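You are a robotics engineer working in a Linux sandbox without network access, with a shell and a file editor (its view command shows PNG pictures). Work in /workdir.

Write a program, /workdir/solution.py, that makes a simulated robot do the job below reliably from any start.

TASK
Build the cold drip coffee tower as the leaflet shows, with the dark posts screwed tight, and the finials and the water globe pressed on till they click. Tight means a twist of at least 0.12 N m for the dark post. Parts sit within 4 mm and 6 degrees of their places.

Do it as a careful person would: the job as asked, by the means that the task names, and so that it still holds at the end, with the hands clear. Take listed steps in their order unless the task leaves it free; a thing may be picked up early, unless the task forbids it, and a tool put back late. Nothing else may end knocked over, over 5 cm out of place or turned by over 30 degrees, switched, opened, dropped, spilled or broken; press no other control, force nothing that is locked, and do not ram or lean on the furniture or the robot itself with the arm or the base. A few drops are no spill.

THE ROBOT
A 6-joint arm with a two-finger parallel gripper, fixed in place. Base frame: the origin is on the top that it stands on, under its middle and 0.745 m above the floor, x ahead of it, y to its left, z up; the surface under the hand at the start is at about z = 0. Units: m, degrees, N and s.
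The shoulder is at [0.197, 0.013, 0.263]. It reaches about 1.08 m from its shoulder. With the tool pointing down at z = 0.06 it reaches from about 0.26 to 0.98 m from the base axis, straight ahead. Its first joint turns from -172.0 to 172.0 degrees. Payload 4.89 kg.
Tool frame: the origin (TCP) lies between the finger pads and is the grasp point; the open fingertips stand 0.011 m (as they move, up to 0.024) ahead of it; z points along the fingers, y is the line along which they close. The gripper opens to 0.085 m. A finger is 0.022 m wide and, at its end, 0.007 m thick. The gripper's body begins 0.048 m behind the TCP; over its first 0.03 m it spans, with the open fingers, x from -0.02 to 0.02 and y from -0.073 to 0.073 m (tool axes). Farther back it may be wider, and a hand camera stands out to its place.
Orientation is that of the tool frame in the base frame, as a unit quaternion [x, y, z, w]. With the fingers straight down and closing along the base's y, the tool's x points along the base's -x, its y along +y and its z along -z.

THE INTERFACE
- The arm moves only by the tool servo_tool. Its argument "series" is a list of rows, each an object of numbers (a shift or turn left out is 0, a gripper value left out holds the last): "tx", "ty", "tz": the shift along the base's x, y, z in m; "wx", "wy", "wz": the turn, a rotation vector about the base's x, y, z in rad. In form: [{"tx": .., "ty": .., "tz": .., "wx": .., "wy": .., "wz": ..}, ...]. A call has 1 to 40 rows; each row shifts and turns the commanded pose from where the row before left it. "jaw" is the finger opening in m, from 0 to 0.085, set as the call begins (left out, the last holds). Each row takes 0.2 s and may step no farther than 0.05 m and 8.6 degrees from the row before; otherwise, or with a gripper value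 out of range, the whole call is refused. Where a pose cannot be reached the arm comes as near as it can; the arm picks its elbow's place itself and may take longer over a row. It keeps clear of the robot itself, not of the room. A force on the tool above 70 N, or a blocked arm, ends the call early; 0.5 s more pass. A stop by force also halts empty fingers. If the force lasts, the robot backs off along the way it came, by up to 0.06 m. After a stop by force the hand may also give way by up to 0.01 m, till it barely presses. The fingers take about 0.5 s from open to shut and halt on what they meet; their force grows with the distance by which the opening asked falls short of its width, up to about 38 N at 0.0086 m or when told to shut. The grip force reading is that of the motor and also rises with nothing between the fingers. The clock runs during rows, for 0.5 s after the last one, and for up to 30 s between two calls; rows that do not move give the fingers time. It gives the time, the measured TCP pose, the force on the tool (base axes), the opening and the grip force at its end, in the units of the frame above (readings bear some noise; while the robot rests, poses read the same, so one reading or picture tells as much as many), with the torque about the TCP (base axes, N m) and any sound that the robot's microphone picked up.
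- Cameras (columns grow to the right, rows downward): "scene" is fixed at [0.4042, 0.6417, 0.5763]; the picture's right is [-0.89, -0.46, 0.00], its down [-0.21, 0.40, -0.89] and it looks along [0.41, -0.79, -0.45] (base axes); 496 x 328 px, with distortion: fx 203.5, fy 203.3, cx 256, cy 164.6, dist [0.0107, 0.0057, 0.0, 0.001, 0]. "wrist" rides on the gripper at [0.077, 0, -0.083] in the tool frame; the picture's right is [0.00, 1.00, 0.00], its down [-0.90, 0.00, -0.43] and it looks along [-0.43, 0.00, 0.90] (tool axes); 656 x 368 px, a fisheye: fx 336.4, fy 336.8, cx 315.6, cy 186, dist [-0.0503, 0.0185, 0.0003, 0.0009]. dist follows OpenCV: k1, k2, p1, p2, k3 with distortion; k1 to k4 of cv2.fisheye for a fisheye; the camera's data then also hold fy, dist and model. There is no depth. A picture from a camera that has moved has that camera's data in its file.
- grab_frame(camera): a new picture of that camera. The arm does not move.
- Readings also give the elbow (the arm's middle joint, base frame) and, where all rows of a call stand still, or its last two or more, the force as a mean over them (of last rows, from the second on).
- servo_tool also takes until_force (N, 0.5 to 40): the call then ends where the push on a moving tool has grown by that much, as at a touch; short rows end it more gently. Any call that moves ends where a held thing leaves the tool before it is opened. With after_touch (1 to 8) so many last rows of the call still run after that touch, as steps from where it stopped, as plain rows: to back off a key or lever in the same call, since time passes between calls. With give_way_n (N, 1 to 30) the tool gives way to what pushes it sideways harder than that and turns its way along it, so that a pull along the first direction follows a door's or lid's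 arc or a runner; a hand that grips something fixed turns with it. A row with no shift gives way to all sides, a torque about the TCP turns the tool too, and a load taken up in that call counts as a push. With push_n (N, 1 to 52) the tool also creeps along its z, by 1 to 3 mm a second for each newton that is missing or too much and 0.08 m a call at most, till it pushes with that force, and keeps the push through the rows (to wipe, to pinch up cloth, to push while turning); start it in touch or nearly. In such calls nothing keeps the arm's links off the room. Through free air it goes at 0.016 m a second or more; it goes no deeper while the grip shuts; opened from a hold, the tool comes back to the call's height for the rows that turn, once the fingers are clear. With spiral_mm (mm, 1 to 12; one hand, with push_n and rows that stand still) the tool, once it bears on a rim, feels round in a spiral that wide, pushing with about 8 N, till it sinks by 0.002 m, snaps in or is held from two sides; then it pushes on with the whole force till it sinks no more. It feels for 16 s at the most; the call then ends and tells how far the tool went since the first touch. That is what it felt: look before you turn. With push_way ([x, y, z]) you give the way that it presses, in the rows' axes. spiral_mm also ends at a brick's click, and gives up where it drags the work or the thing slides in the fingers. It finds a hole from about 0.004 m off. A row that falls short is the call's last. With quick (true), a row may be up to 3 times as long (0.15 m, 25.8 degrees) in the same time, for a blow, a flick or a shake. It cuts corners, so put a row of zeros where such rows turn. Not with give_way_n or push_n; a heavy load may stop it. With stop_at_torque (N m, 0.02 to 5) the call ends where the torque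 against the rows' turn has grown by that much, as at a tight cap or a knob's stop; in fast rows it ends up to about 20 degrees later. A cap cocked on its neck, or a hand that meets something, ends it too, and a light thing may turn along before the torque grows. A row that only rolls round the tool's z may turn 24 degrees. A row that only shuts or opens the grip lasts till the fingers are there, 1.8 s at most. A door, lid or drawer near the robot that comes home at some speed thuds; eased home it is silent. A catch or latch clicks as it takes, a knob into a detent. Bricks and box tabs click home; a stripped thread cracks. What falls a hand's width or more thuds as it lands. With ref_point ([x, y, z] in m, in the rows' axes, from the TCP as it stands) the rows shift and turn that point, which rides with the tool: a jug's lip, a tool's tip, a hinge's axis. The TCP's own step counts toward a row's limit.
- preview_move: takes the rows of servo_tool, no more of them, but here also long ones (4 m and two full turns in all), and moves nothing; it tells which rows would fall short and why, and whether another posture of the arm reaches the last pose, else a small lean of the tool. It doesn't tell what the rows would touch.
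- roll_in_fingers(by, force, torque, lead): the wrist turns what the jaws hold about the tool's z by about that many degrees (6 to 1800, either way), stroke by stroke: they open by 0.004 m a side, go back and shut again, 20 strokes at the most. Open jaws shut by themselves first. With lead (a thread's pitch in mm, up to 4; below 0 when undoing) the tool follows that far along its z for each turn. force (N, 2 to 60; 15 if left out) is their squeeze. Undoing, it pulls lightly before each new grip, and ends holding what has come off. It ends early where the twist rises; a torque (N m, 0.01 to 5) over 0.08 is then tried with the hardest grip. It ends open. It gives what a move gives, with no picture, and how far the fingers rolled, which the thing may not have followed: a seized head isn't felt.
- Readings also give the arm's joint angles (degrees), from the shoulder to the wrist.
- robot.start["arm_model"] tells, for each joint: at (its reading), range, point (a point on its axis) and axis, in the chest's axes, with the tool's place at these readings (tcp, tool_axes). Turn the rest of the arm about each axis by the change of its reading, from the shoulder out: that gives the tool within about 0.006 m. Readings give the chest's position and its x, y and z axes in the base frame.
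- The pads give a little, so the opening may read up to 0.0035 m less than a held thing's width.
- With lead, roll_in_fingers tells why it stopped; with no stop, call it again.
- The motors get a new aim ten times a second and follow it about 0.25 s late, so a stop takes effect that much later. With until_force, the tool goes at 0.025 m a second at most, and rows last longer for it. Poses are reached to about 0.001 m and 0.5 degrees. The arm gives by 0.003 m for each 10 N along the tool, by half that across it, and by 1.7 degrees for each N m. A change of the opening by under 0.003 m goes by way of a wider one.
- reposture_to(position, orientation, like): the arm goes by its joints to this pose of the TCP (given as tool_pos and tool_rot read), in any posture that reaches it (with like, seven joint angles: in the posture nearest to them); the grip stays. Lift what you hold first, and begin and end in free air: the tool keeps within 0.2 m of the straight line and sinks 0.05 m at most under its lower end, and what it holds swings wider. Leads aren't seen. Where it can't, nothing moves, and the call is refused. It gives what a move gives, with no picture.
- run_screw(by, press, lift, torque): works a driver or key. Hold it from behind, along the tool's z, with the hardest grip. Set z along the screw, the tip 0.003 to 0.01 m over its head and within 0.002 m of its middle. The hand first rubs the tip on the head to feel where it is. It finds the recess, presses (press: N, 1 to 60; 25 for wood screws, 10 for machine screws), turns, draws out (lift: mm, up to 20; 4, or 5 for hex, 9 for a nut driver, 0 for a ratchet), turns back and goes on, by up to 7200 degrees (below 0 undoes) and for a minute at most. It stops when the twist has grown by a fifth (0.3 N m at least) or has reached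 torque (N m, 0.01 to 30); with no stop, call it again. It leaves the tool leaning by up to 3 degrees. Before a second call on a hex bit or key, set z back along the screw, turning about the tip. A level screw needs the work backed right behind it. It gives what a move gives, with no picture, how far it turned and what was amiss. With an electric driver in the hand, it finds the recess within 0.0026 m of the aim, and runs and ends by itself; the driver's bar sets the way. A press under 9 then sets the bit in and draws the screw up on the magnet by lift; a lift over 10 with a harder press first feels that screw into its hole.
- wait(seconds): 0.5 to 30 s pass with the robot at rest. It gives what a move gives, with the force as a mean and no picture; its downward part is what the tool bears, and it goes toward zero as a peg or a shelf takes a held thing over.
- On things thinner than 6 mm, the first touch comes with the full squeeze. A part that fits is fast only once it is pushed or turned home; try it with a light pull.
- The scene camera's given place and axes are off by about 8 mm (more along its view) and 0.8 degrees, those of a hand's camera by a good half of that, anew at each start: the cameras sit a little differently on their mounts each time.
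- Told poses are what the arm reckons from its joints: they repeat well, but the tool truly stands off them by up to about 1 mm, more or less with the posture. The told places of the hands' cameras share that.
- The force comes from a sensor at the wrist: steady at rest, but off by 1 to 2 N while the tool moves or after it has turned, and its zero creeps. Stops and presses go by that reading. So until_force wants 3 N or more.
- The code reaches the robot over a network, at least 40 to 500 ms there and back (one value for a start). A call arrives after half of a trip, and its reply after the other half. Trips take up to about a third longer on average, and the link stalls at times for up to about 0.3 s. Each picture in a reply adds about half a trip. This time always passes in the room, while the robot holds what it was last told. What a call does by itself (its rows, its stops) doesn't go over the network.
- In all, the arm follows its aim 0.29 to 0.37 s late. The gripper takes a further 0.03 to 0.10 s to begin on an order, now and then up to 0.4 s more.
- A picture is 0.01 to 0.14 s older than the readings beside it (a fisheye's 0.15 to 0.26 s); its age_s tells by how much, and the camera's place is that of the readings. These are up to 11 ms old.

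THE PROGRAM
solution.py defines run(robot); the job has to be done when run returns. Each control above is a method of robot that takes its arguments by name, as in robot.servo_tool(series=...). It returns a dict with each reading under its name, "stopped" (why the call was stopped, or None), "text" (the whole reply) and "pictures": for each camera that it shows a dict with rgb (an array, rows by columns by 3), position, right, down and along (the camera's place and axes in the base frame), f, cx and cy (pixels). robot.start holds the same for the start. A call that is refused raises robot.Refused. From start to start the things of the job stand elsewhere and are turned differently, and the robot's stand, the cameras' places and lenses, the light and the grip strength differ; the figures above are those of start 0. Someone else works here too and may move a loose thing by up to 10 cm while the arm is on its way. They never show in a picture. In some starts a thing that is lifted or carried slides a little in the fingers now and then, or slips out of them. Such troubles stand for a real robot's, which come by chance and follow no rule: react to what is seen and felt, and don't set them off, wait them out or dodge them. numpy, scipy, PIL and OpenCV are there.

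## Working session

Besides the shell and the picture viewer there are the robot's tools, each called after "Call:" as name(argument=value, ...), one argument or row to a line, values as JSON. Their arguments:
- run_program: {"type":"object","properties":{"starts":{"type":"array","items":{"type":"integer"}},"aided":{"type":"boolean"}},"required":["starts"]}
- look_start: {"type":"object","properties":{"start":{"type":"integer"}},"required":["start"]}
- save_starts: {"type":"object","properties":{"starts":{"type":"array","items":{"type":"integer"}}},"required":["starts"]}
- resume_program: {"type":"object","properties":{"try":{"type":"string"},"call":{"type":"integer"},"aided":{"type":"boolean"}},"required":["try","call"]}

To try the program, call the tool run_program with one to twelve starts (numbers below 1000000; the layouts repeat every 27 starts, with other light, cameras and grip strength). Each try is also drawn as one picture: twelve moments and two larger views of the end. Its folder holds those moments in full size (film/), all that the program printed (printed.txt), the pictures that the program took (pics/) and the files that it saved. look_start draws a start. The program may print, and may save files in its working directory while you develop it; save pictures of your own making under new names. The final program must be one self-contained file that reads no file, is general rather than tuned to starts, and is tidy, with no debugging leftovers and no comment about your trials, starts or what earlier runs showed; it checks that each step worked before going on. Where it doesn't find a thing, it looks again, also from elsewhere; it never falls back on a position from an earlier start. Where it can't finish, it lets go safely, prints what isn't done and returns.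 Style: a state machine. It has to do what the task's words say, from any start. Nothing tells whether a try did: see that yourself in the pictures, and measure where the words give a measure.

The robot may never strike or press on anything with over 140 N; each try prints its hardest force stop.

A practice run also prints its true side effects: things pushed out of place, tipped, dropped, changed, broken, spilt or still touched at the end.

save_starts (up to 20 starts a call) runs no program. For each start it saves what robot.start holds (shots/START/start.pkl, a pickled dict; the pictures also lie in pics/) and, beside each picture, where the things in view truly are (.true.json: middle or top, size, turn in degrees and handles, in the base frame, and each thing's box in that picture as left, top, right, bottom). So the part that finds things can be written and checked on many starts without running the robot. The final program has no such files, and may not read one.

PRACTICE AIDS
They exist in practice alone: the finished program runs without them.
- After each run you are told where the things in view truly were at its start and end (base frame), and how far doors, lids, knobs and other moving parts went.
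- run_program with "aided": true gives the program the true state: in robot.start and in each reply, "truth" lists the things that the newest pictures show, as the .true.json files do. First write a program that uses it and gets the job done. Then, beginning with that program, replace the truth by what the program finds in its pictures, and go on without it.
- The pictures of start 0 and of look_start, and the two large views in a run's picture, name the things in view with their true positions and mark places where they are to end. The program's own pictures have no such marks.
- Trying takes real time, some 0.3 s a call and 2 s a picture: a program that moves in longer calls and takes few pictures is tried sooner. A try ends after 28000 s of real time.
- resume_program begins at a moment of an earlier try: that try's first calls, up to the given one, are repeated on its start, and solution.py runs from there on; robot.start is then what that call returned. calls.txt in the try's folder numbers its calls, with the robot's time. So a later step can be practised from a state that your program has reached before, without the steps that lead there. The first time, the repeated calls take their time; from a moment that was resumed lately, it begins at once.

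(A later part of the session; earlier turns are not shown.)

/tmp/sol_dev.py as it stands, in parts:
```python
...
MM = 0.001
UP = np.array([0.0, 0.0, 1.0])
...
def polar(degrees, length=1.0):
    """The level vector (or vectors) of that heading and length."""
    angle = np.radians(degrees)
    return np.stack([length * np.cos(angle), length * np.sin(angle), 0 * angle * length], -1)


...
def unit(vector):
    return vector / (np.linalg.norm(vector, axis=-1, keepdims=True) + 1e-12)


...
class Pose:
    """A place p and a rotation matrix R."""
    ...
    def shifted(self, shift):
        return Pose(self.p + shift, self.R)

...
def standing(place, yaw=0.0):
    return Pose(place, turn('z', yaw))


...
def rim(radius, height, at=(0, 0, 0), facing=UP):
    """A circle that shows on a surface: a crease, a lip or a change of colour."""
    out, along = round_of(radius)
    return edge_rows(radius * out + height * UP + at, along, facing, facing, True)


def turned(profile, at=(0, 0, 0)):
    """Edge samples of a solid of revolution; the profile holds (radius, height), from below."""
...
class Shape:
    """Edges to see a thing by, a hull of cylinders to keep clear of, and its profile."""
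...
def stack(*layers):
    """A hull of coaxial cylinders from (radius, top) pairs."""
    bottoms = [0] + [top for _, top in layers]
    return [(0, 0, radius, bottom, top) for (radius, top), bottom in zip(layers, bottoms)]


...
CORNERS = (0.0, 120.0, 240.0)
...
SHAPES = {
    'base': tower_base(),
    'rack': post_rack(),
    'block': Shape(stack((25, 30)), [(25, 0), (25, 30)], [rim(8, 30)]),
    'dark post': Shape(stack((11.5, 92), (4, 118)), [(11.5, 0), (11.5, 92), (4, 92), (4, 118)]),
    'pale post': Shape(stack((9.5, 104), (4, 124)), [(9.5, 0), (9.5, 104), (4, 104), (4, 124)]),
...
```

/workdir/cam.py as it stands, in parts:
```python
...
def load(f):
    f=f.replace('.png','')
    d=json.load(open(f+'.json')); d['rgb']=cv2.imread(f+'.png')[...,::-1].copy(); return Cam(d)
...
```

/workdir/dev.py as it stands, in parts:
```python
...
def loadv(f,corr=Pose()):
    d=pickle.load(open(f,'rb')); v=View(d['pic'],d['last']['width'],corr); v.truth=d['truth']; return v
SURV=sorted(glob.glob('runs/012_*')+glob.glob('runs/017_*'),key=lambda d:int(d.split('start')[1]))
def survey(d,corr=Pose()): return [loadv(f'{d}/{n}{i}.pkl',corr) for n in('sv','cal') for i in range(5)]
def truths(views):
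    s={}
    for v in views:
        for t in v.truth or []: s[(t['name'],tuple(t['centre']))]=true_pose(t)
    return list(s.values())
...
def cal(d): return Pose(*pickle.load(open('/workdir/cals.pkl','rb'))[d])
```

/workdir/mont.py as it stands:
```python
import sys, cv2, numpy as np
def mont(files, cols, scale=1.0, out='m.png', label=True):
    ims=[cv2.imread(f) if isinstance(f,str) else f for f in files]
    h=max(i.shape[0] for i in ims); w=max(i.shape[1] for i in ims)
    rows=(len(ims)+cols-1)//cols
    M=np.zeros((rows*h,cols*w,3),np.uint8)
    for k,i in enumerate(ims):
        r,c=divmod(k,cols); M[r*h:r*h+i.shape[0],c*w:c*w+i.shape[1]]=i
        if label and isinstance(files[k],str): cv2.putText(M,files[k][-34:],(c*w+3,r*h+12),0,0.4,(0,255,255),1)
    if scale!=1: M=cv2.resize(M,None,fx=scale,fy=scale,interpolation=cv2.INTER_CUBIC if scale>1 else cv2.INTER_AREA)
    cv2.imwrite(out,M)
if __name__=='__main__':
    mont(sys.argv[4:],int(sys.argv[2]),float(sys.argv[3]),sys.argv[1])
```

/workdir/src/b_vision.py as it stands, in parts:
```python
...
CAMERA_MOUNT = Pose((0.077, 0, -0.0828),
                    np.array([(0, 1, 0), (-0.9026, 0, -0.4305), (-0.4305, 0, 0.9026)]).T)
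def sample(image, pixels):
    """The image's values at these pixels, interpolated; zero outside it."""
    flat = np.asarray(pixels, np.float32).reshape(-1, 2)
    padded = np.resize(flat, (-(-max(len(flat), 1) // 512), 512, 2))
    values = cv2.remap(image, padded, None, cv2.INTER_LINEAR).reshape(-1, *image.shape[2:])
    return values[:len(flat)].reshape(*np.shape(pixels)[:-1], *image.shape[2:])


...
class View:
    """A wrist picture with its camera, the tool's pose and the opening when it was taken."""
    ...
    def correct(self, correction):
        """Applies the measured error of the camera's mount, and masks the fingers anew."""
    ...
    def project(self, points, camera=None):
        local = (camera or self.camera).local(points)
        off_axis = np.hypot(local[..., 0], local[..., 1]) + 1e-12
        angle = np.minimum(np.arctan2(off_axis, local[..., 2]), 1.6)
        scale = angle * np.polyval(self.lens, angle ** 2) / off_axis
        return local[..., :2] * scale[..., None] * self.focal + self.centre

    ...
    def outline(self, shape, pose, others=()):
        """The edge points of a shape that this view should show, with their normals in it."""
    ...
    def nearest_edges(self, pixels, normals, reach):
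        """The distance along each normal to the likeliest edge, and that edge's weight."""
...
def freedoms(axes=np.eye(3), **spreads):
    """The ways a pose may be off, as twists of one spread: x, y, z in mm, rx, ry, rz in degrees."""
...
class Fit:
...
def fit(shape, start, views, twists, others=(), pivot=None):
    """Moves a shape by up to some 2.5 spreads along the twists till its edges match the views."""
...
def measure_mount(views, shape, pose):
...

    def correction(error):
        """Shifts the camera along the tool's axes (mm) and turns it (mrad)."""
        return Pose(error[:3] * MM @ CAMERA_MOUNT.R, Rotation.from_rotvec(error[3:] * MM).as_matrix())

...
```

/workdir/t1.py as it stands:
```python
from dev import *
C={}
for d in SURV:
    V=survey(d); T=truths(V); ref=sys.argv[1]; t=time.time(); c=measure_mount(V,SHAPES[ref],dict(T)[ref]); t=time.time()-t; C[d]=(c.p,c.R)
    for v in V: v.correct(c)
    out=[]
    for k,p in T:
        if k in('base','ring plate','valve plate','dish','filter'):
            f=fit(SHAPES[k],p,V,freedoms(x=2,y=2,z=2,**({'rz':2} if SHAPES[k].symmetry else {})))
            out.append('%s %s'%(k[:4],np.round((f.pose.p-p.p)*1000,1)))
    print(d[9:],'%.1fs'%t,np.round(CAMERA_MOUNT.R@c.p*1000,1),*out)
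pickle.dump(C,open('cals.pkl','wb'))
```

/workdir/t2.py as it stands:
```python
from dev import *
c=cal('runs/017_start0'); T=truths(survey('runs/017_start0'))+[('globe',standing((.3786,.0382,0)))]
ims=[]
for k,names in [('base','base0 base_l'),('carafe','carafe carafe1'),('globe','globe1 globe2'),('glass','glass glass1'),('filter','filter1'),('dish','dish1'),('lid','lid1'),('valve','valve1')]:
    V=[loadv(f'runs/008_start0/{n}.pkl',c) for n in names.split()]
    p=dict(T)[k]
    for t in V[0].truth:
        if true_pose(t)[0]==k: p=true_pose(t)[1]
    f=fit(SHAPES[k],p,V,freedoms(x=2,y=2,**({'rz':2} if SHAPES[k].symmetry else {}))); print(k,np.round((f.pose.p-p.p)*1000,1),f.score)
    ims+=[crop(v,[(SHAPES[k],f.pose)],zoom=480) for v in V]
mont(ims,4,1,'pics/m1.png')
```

View /workdir/pics/m1.png

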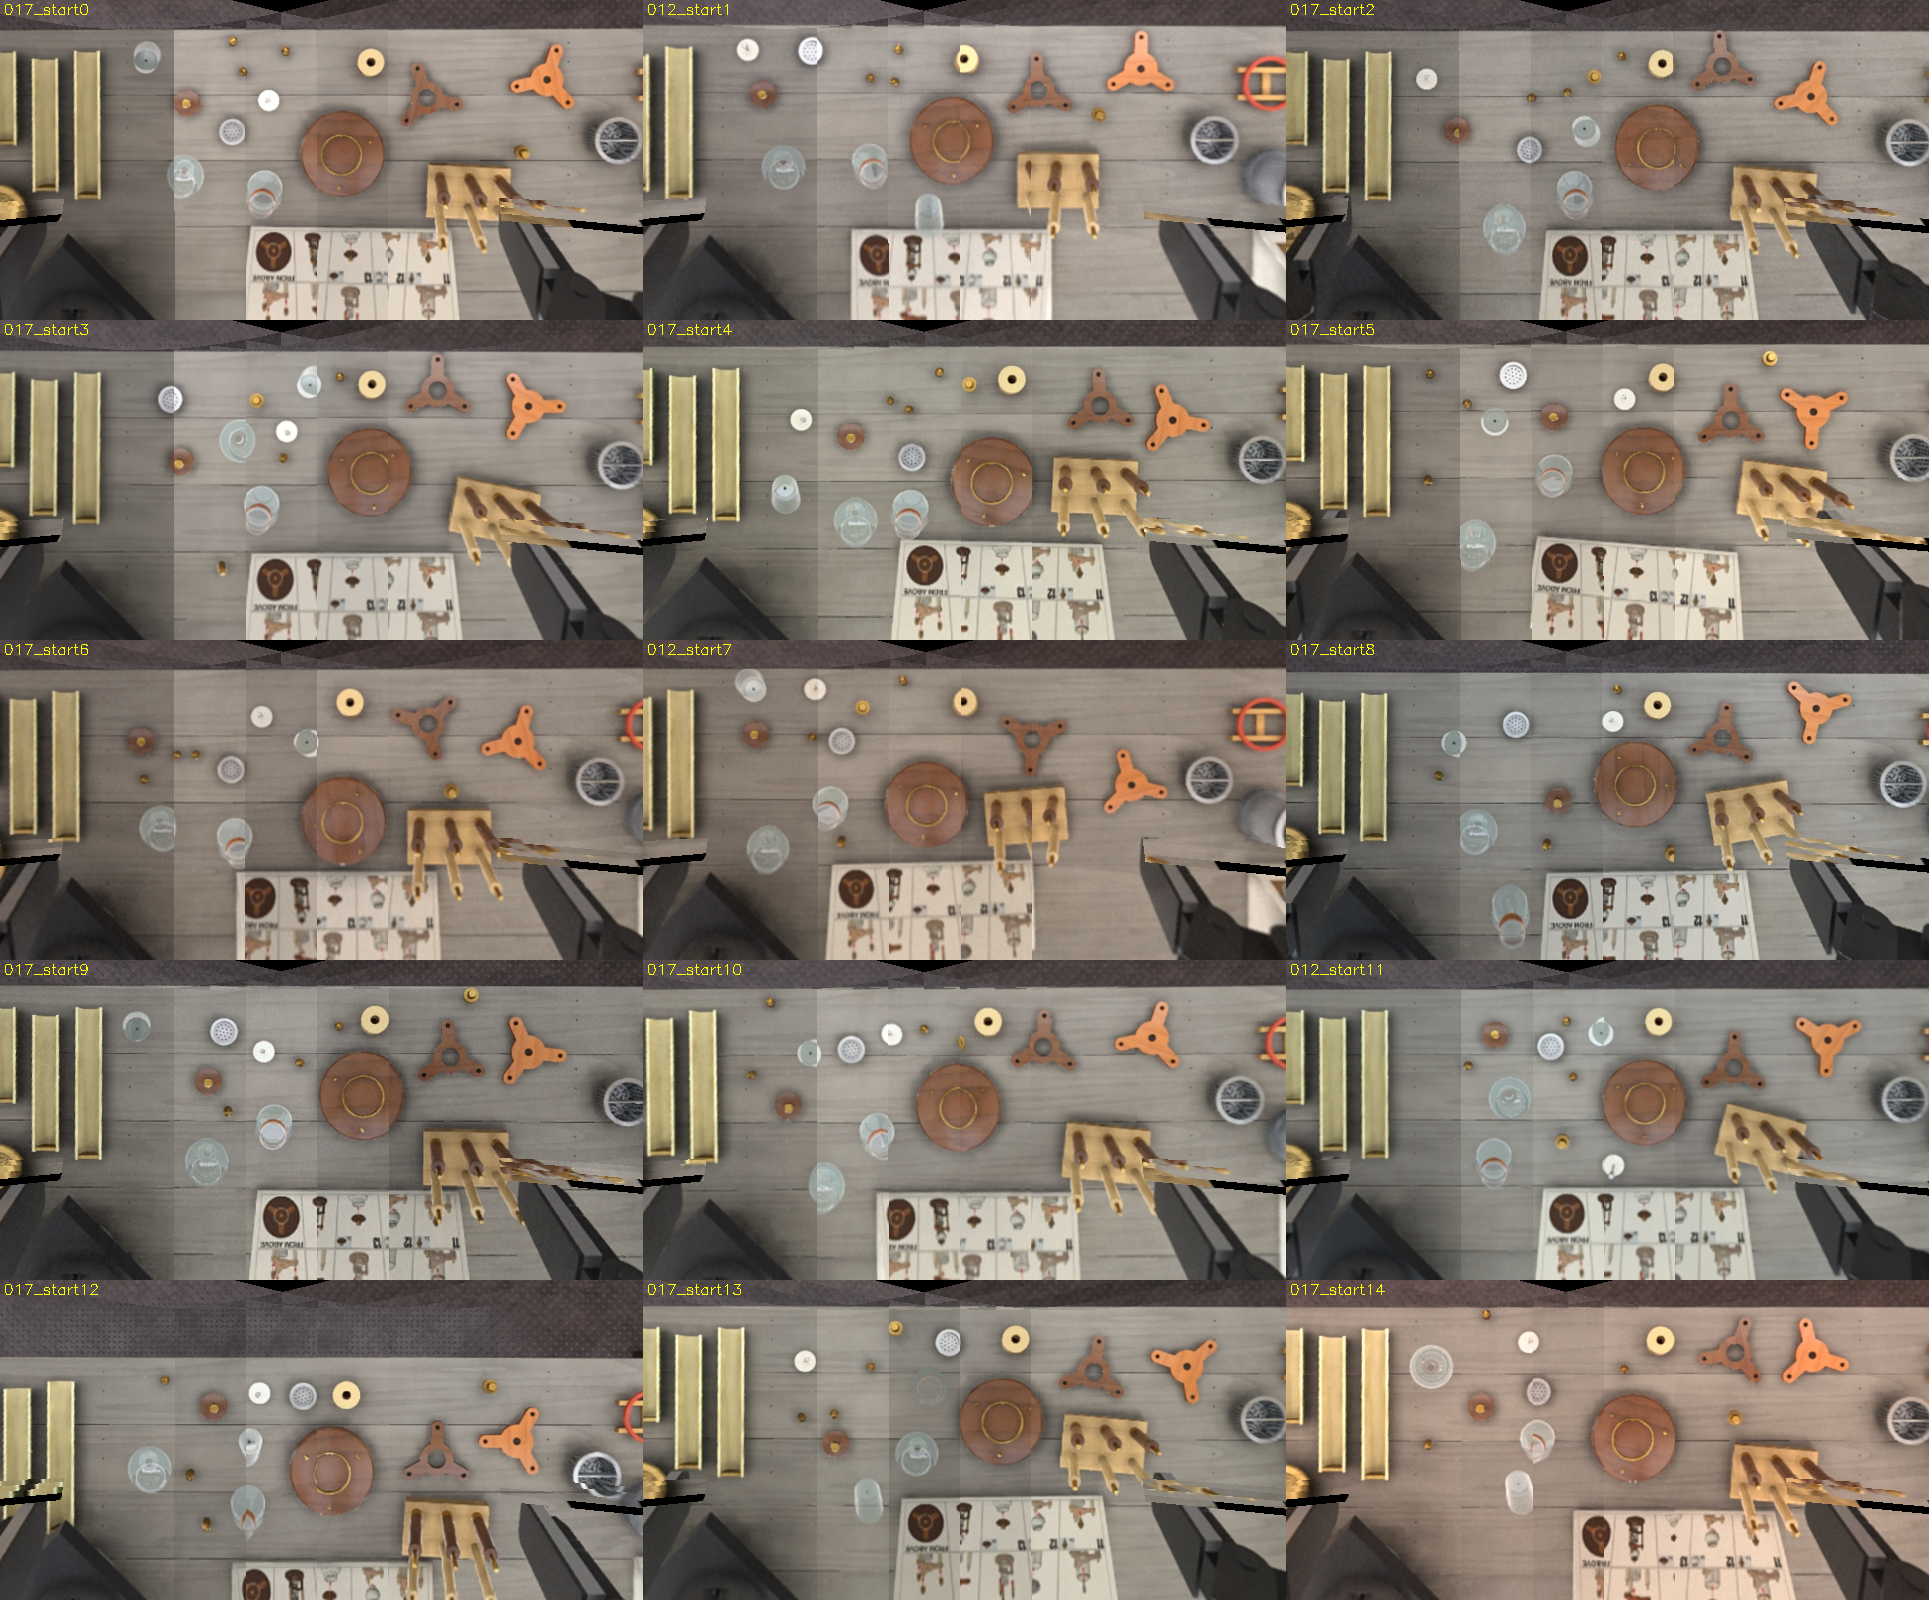

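```bash
cd /workdir; python - <<'EOF'
s=open('src/b_vision.py').read()
s=s[:s.index("    def correction(error):")]+'''    def correction(error, depth):
        """Shifts the camera along the tool's axes (mm) and turns it (mrad)."""
        return Pose(np.r_[error[:2], depth] * MM @ CAMERA_MOUNT.R,
                    Rotation.from_rotvec(error[2:] * MM).as_matrix())

    def misses(error, depth):
        result, mount = [error / 30], correction(error, depth)
        for told_a, rays_a, told_b, rays_b in pairs:
            a, b = told_a @ mount, told_b @ mount
            u, v, between = rays_a @ a.R.T, rays_b @ b.R.T, unit(b.p - a.p)
            plane_u, plane_v = np.cross(between, u), np.cross(between, v)
            result.append((plane_u * v).sum(1) / np.sqrt((plane_u ** 2 + plane_v ** 2).sum(1))
                          * views[0].focal[0])
        return np.concatenate(result)

    error, depth = np.zeros(5), 0.0
    for scale, spread in ((2.0, 5), (0.5, 2), (0.3, 1), (0.3, 1)):
        error = least_squares(misses, error, loss='cauchy', f_scale=scale, args=(depth,)).x
        for view in views:
            view.correct(correction(error, depth))
        pose = fit(shape, pose, views, freedoms(x=spread, y=spread, z=spread, rz=2)).pose
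        depth += pose.p[2] / MM
        pose = pose.shifted(-pose.p[2] * UP)
    return correction(error, depth)
'''
open('src/b_vision.py','w').write(s)
s=open('dev.py').read()
s=s.replace("v=View(d['pic'],d['last']['width'],corr); v.truth=d['truth']","v=View(d.get('pic',d),d['last']['width'] if 'last' in d else 0.085,corr); v.truth=d.get('truth')")
open('dev.py','w').write(s)
EOF
python t1.py 'ring plate' | head -8; python -c "
import pickle; d=pickle.load(open('runs/008_start0/base0.pkl','rb')); print(d.keys())"; python t2.py
```

```text
start0 1.8s [ 3.5  5.3 -5.4] base [ 0.2  0.  -1.9] ring [ 0.5  0.6 -0. ] filt [-0.   0.9  2.2] dish [ 0.3  0.3 -0.3] valv [ 0.9 -0.3  0.2]
start1 1.7s [-1.8 -1.3  3.6] base [-0.7 -0.1 -1.6] ring [0.7 0.2 0. ] filt [-0.9  1.7  3. ] dish [-0.3  1.6  1.3] valv [0.7 0.  0.4]
start2 3.0s [-0.2 -6.4 -8.6] base [-1.   0.2 -1.3] ring [-0.8 -0.2 -0. ] filt [-0.8  0.5  3.4] dish [-1.4  0.4  1.2] valv [-0.2 -0.6 -0.3]
start3 1.9s [-0.6  1.4 -0. ] base [-1.  -0.2 -1.3] ring [-0.7 -0.3 -0. ] filt [-0.6  0.6  3.6] dish [-0.1 -0.4  2.4] valv [ 1.3 -0.7 -0.6]
start4 1.7s [-6.2  5.   4.6] base [-0.2  0.5 -1.5] ring [-0.3  0.4 -0. ] filt [-0.9  0.5  2.5] dish [-0.2  0.7  0.2] valv [ 1.   1.1 -0.4]
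start5 1.9s [-6.3 -7.3  0.6] base [ 0.8  2.1 -1.6] ring [1.6 1.4 0. ] filt [2.1 2.4 2.9] dish [1.5 2.7 1.1] valv [ 2.9  1.1 -0.5]
start6 1.6s [ 0.4 -4.4  0.7] base [ 0.3 -0.4 -1.6] ring [0.4 0.1 0. ] filt [0.3 0.1 2.4] dish [-0.5  0.5 -0.2] valv [ 0.6  0.4 -0.1]
start7 1.9s [ 2.8  6.2 -6.6] base [ 0.2 -0.8 -1.6] ring [ 1.2 -0.5  0. ] filt [1.  0.1 1.9] dish [ 0.9 -0.1 -0.2] valv [ 1.  -1.1  0.2]
dict_keys(['pic', 'truth', 'p', 'R'])
base [0.2 0.2 0. ] 0.7649270241343437
carafe [-0.1  1.1  0. ] 0.6100476902369458
globe [-0.4 -0.3  0. ] 0.5930534427762432
glass [-0.3  0.3  0. ] 0.7340338417056775
filter [0.8 0.5 0. ] 0.7400467360984028
dish [0.  0.4 0. ] 0.7618539576171537
lid [0.3 0.5 0. ] 0.7896557142747807
valve [0.1 0.1 0. ] 0.7216828781417678
```

View /workdir/pics/m1.png

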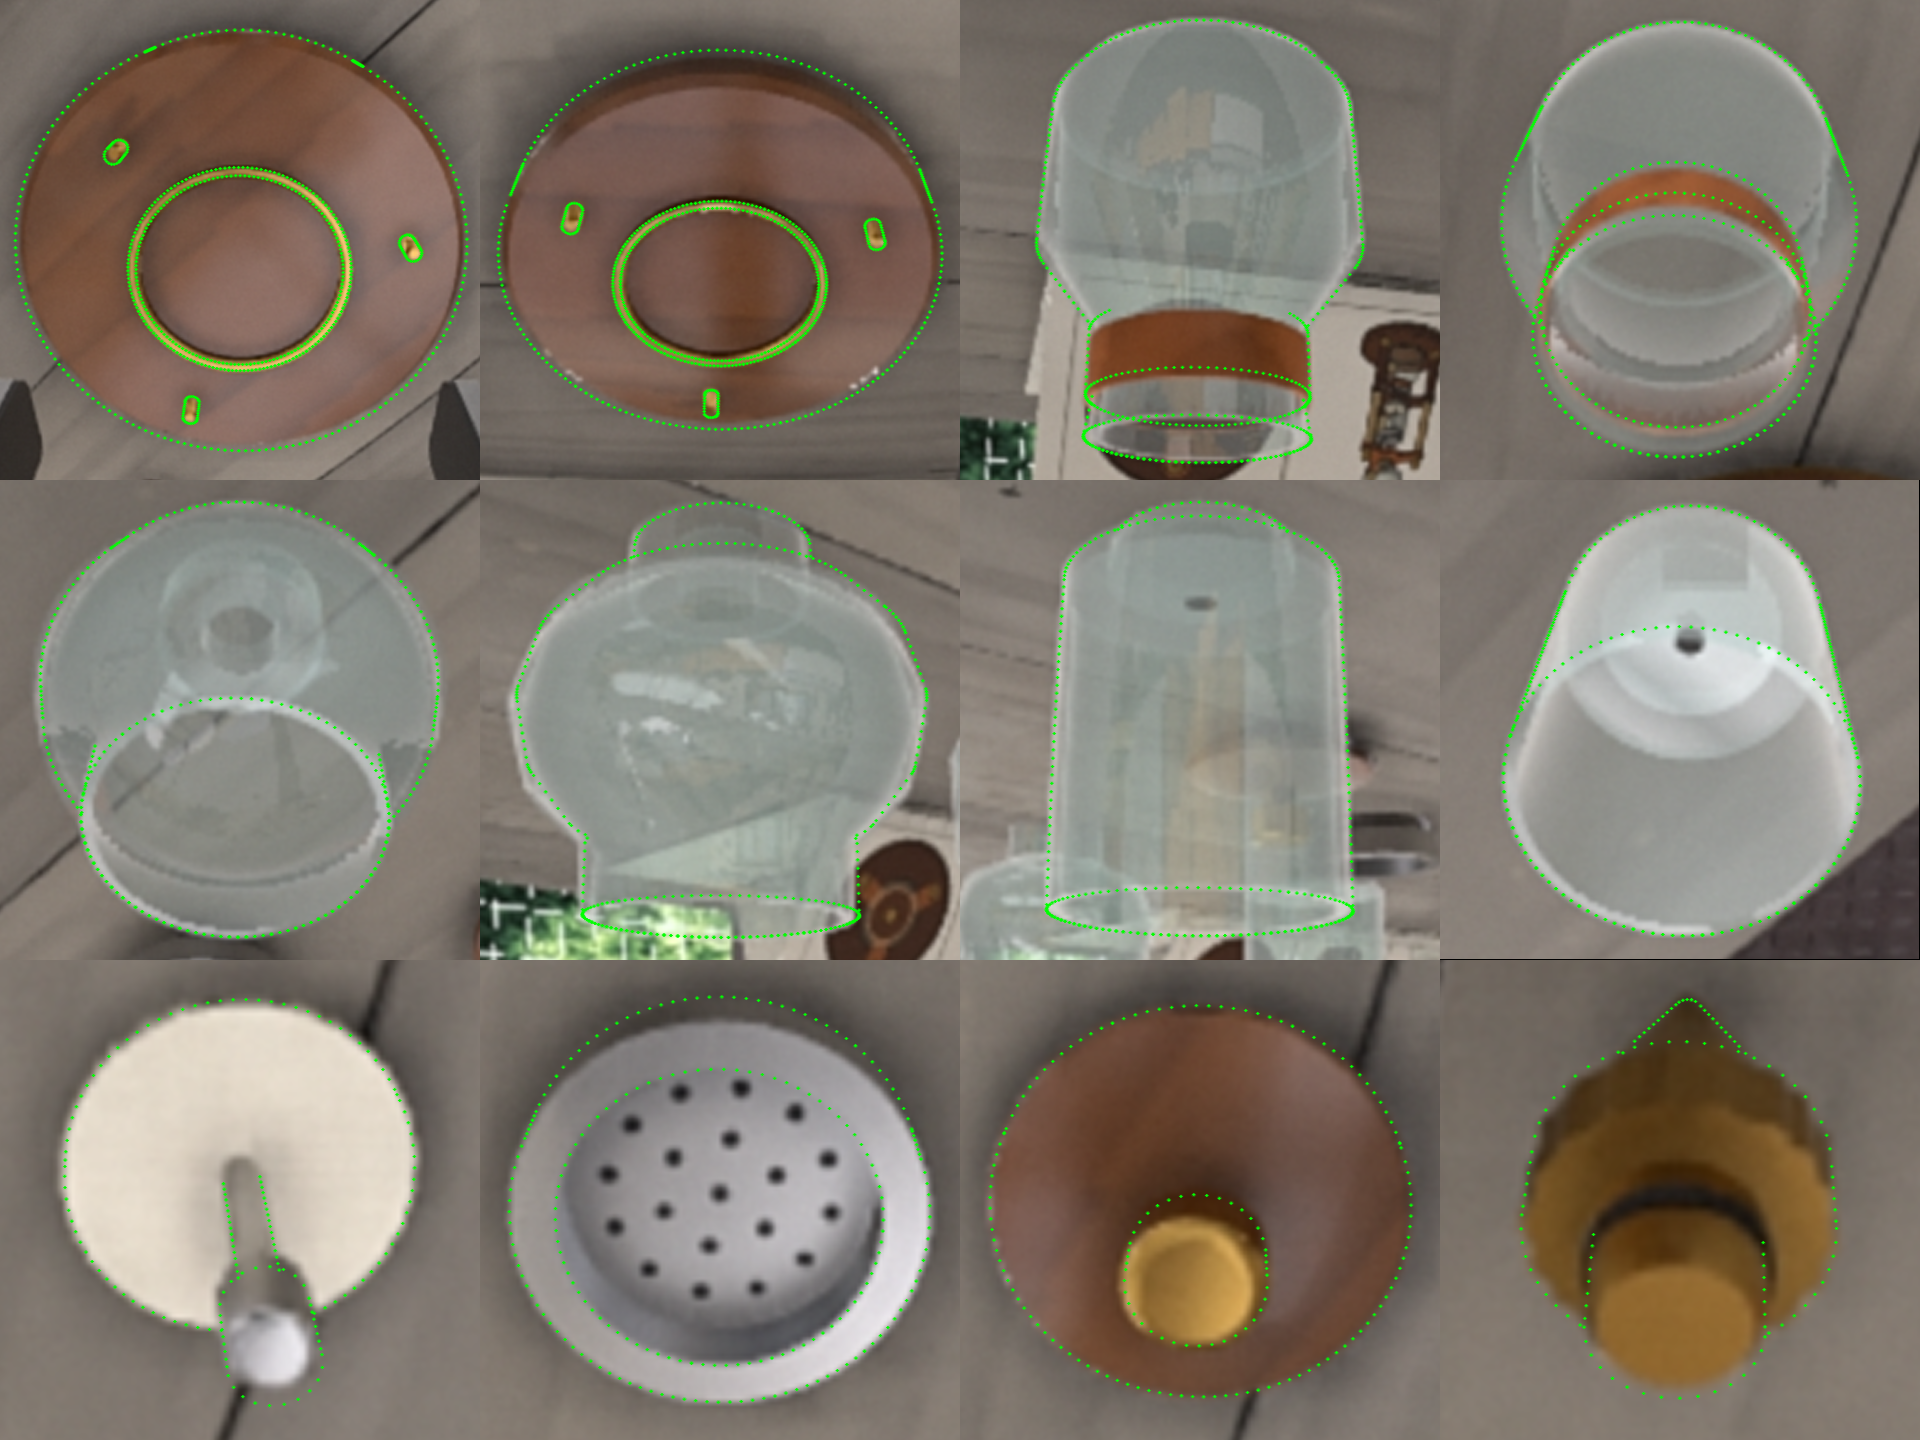

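```bash
cd /workdir; cat > t3.py <<'EOF'
from dev import *
c=cal('runs/017_start0'); T=dict(truths(survey('runs/017_start0')))
def side(name,p,half,top,z0=0,w=620,h=470):
    v=loadv(f'runs/008_start0/{name}.pkl',c); d=unit((v.camera.p-p)*[1,1,0]); u=np.cross(UP,d)
    res=max(2*half/w,(top-z0+6)/h); x,y=np.meshgrid((np.arange(w)-w/2)*res,top+3-np.arange(h)*res)
    P=p*[1,1,0]+(x[...,None]*u+y[...,None]*UP)*MM; m=v.project(P).astype(np.float32)
    im=cv2.remap(v.rgb[...,::-1],m,None,cv2.INTER_CUBIC); im=(255*(im/255.)**0.7).astype(np.uint8)
    for z in range(int(z0)//5*5,int(top)+3,5):
        r=int((top+3-z)/res); cv2.line(im,(0,r),(14 if z%10 else 24,r),(0,255,0),1)
        if z%10==0: cv2.putText(im,str(z),(26,r+4),0,0.4,(0,255,0),1)
    for q in range(-int(half)//5*5,int(half)+1,5):
        r=int(w/2+q/res); cv2.line(im,(r,h-1),(r,h-(8 if q%10 else 16)),(0,255,0),1)
    cv2.putText(im,name+' el %.0f'%np.degrees(np.arcsin(unit(v.camera.p-p-UP*top/2000)[2])),(60,14),0,0.5,(0,255,255),1)
    return im
ims=[side('base_s',T['base'].p,100,60,-40),side('dish',T['dish'].p,34,30,-8),side('lid',T['lid'].p,34,36,-8),side('filter',np.array([0.606,0.015,0]),30,52,-8),side('valve',T['valve'].p,25,55,-2),side('finial',np.array([.61,.096,0]),18,27,-3)]
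mont(ims,3,1,'pics/m1.png')
EOF
python t3.py
```

```text
(no output)
```

View /workdir/pics/m1.png

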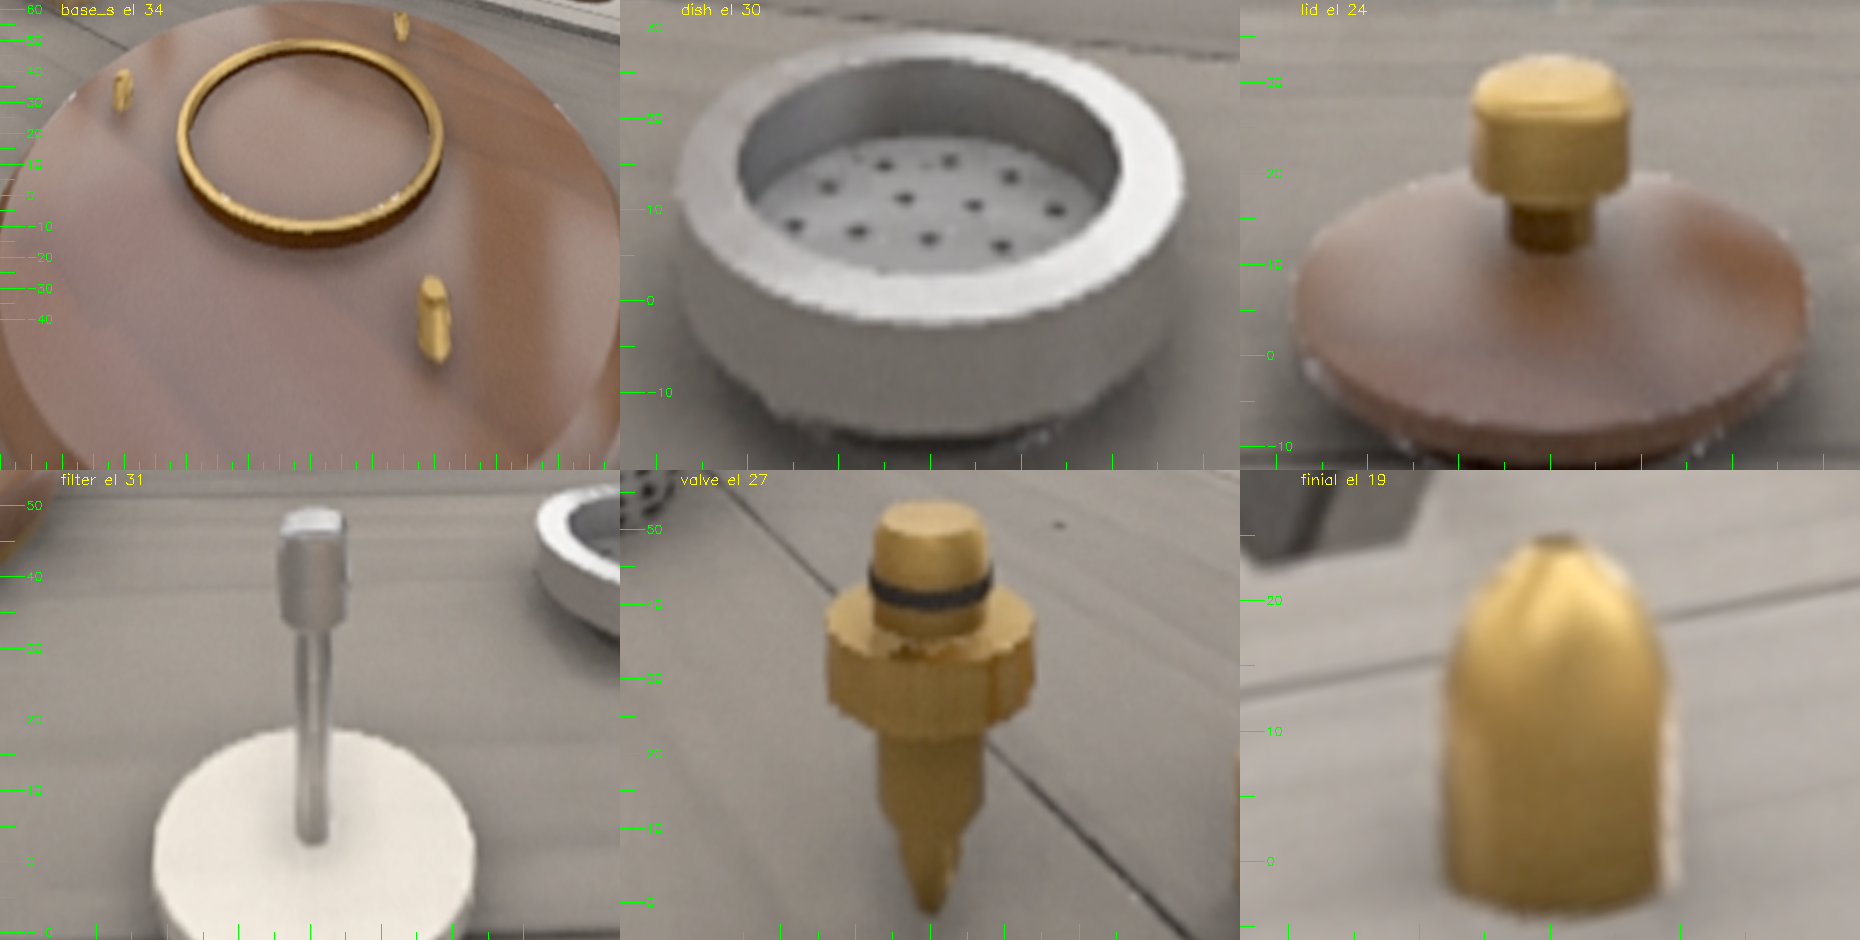

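```bash
cd /workdir; cat > t4.py <<'EOF'
from dev import *
# (r,z) maps of edge sharpness
acc={}
spec={'base':(np.arange(76,92,.25),np.arange(-2,30,.25)),'ring':(np.arange(33,49,.25),np.arange(10,42,.25))}
for d in SURV:
    V=survey(d,cal(d)); T=dict(truths(V)); p=fit(SHAPES['base'],T['base'],V,freedoms(x=2,y=2,rz=2)).pose
    for v in V[1:]:
        for k,(rs,zs) in spec.items():
            a=np.arange(0,360,10.); P=p.p+polar(a)*rs[:,None,None]*MM+zs[:,None,None,None]*UP*MM
            px=v.project(P); al=unit(v.project(P[0,0]+polar(a+90)*MM)-px[0,0])[:,::-1]*[1,-1]
            t=sample(v.tensor,px); g=np.sqrt(np.maximum(t[...,0]*al[:,0]**2+2*t[...,1]*al[:,0]*al[:,1]+t[...,2]*al[:,1]**2,0))
            near=polar(a)@unit((v.camera.p-p.p)*[1,1,0])*np.linalg.norm((v.camera.p-p.p)[:2])>0.1
            acc[k,0]=acc.get((k,0),0)+(g*near).sum(-1); acc[k,1]=acc.get((k,1),0)+(g*~near).sum(-1)
ims=[]
for (k,n),m in acc.items():
    rs,zs=spec[k]; im=cv2.applyColorMap(cv2.resize((m[::-1]/m.max()*255).astype(np.uint8),None,fx=4,fy=4,interpolation=cv2.INTER_CUBIC),cv2.COLORMAP_TURBO)
    for r in rs[::8]: cv2.putText(im,'|%d'%r,(int((r-rs[0])*16),505),0,0.35,(255,255,255),1)
    for z in zs[::8]: cv2.putText(im,'-%d'%z,(0,int((zs[-1]-z)*16)+6),0,0.35,(255,255,255),1)
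    ims.append(im); i,j=np.unravel_index(m.argmax(),m.shape); print(k,n,rs[j],zs[i])
v=loadv('runs/008_start0/base_s.pkl'); ims.append(v.rgb[...,::-1][:,80:560])
mont(ims,5,0.8,'pics/m1.png')
EOF
python t4.py
```

```text
base 0 87.5 6.0
base 1 88.0 20.25
ring 0 41.75 29.25
ring 1 38.5 26.25
```

View /workdir/pics/m1.png

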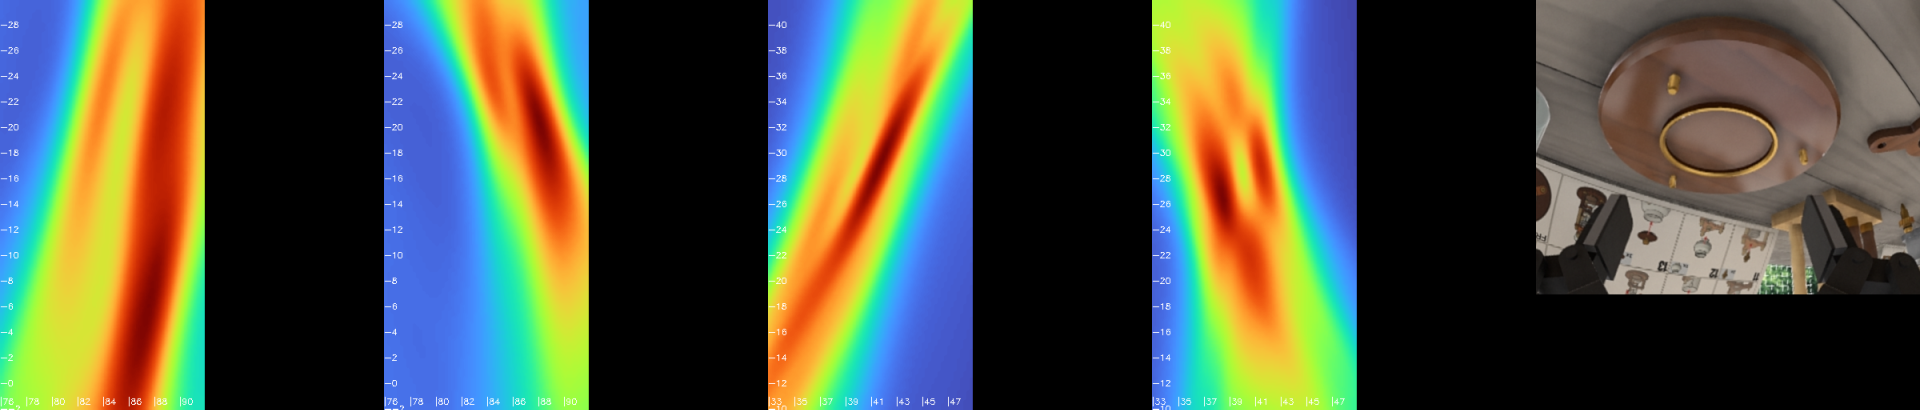

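```bash
cd /workdir; cat > tune.py <<'EOF'
from dev import *
def quality(shape,obs):
    tot=n=0
    for p,V,w in obs:
        for v in V:
            pts,nr=v.outline(shape,p)
            if len(pts):
                o,wt=v.nearest_edges(v.project(pts),nr,2.0); tot+=w*(wt*np.exp(-o**2/0.8)).sum()/len(pts); n+=w
    return tot/n
def tune(make,x,obs,lim=2.5,fr=dict(x=1,y=1)):
    x=np.array(x,float); x0=x.copy()
    for step in (1,.5,.5,.25,.25):
        sh=make(*x); obs=[(fit(sh,p,V,freedoms(**fr)).pose,V,w) for p,V,w in obs]; best=quality(sh,obs)
        for i in range(len(x)):
            for s in (step,-step):
                y=x.copy(); y[i]+=s
                if abs(y[i]-x0[i])<=lim:
                    q=quality(make(*y),obs)
                    if q>best+3e-4: best,x=q,y; break
    return list(map(float,x)),round(best,3)
H=stack((20,20))
M={
'base':(lambda a,b,c,d,e,f,g,h,i,j:Shape(H,[(a,0),(88,b),(88,c),(84,24)],[rim(d,e),rim(f,g),*[turned([(h,24),(h,i),(j,35)],polar(k,64)) for k in CORNERS]]),[86,5,20,38.7,28,41.5,29,3,34,2.5],'base0 base90 base-60 base-120 base_l'),
'dish':(lambda a,b,c:Shape(H,None,[rim(a,c),rim(b,c)]),[27,21,17],'dish dish1'),
'filter':(lambda a,b,c,d,e,f,g,h:Shape(H,[(a,b),(a,c),(d,c),(d,e),(f,e),(f,g),(h,49)]),[22,2,5,2.3,35,4.8,47,4],'filter filter1'),
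'lid':(lambda a,b,c,d,e,f,g,h,i:Shape(H,[(21,0),(21,b),(a,b),(a,c),(d,e),(d,f),(g,f),(g,h),(i,31)]),[28,6,9,4.7,15,20,8.5,28,6.5],'lid lid1'),
'valve':(lambda a,b,c,d,e,f,g,h,i:Shape(H,[(a,0),(b,9),(b,12),(c,d),(c,e),(f,e),(f,g),(7.5,g),(h,44),(i,52)]),[1.5,4,7.3,15,29,13.7,39,8,7],'valve valve1'),
'finial':(lambda a,b,c,d,e:Shape(H,[(a,0),(a,b),(c,18),(d,22),(e,25)]),[8.8,13,7.6,5,2],'finial finial1'),
'glass':(lambda a,b,c,d,e:Shape(H,[(a,0),(a,b),(c,b),(d,e)],[rim(d,e)],clear=True),[17.5,8,26,26,70],'glass glass1'),
'carafe':(lambda a,b,c,d,e,f,g,h,i,j:Shape(H,[(a,0),(b,4),(b,c),(d,e),(f,e),(f,g),(h,g),(i,j)],[rim(i,j),rim(f,g)],clear=True),[35,36.5,40,22,59,23.2,73,22,22.5,82],'carafe carafe1'),
'globe':(lambda a,b,c,d,e,f,g,h,i,j,k:Shape(H,[(a,0),(a,b),(c,d),(e,f),(g,h),(26,i),(j,k)],[rim(j,k)],clear=True),[19,13,36,22,42,36,39,50,63,26,79],'globe1 globe2'),
}
if __name__=='__main__':
  S=[(survey(d,cal(d))) for d in SURV[:8]]; c=cal('runs/017_start0')
  GL={0:(.3786,.0382,0)}
  for k in sys.argv[1:]:
    make,x,names=M[k]; obs=[]
    for i,V in enumerate(S):
        T=dict(truths(V)[::-1])
        if k=='globe': 
            if i: break
            T[k]=standing(GL[0])
        p=T[k]; W=sorted(V,key=lambda v:np.linalg.norm(v.camera.p-p.p)+(sample(v.free,v.project(p.p[None]))[0]<1))[:3 if k!='base' else 5]
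        obs.append((p,W,1))
        if i==0:
            if k=='finial': p=standing((.61,.096,0))
            obs.append((p,[loadv(f'runs/008_start0/{n}.pkl',c) for n in names.split()],5))
            for f in {'valve':['016_start0/valve_pre'],'globe':['016_start0/globe_pre'],'lid':['016_start0/lid_pre'],'finial':['015_start0/fin-16_pre']}.get(k,[]): obs[-1][1].append(loadv(f'runs/{f}.pkl',c))
    print(k,x,'->',*tune(make,x,obs,fr=dict(x=1,y=1,**({'rz':1} if k=='base' else {}))),flush=True)
EOF
(python tune.py base dish filter lid &  python tune.py valve finial glass carafe globe; wait)
```

```text
valve [1.5, 4, 7.3, 15, 29, 13.7, 39, 8, 7] -> [1.5, 4.75, 7.05, 16.25, 30.0, 13.7, 39.0, 8.5, 6.5] 0.551
finial [8.8, 13, 7.6, 5, 2] -> [8.8, 12.75, 7.35, 4.5, 0.0] 0.629
glass [17.5, 8, 26, 26, 70] -> [18.0, 8.0, 26.25, 26.0, 70.0] 0.554
base [86, 5, 20, 38.7, 28, 41.5, 29, 3, 34, 2.5] -> [85.5, 6.5, 20.0, 38.2, 26.75, 41.25, 28.75, 2.5, 32.75, 2.0] 0.633
dish [27, 21, 17] -> [27.25, 20.75, 16.75] 0.768
carafe [35, 36.5, 40, 22, 59, 23.2, 73, 22, 22.5, 82] -> [34.75, 37.0, 38.75, 20.0, 61.0, 22.7, 74.5, 22.75, 22.5, 82.0] 0.522
globe [19, 13, 36, 22, 42, 36, 39, 50, 63, 26, 79] -> [20.0, 13.25, 35.0, 22.0, 41.0, 38.0, 40.0, 48.25, 62.5, 26.5, 79.0] 0.454
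filter [22, 2, 5, 2.3, 35, 4.8, 47, 4] -> [22.0, 4.25, 4.75, 2.55, 35.25, 4.8, 46.5, 2.5] 0.687
lid [28, 6, 9, 4.7, 15, 20, 8.5, 28, 6.5] -> [28.0, 6.75, 9.0, 4.7, 14.0, 20.5, 8.75, 27.0, 6.25] 0.46
```

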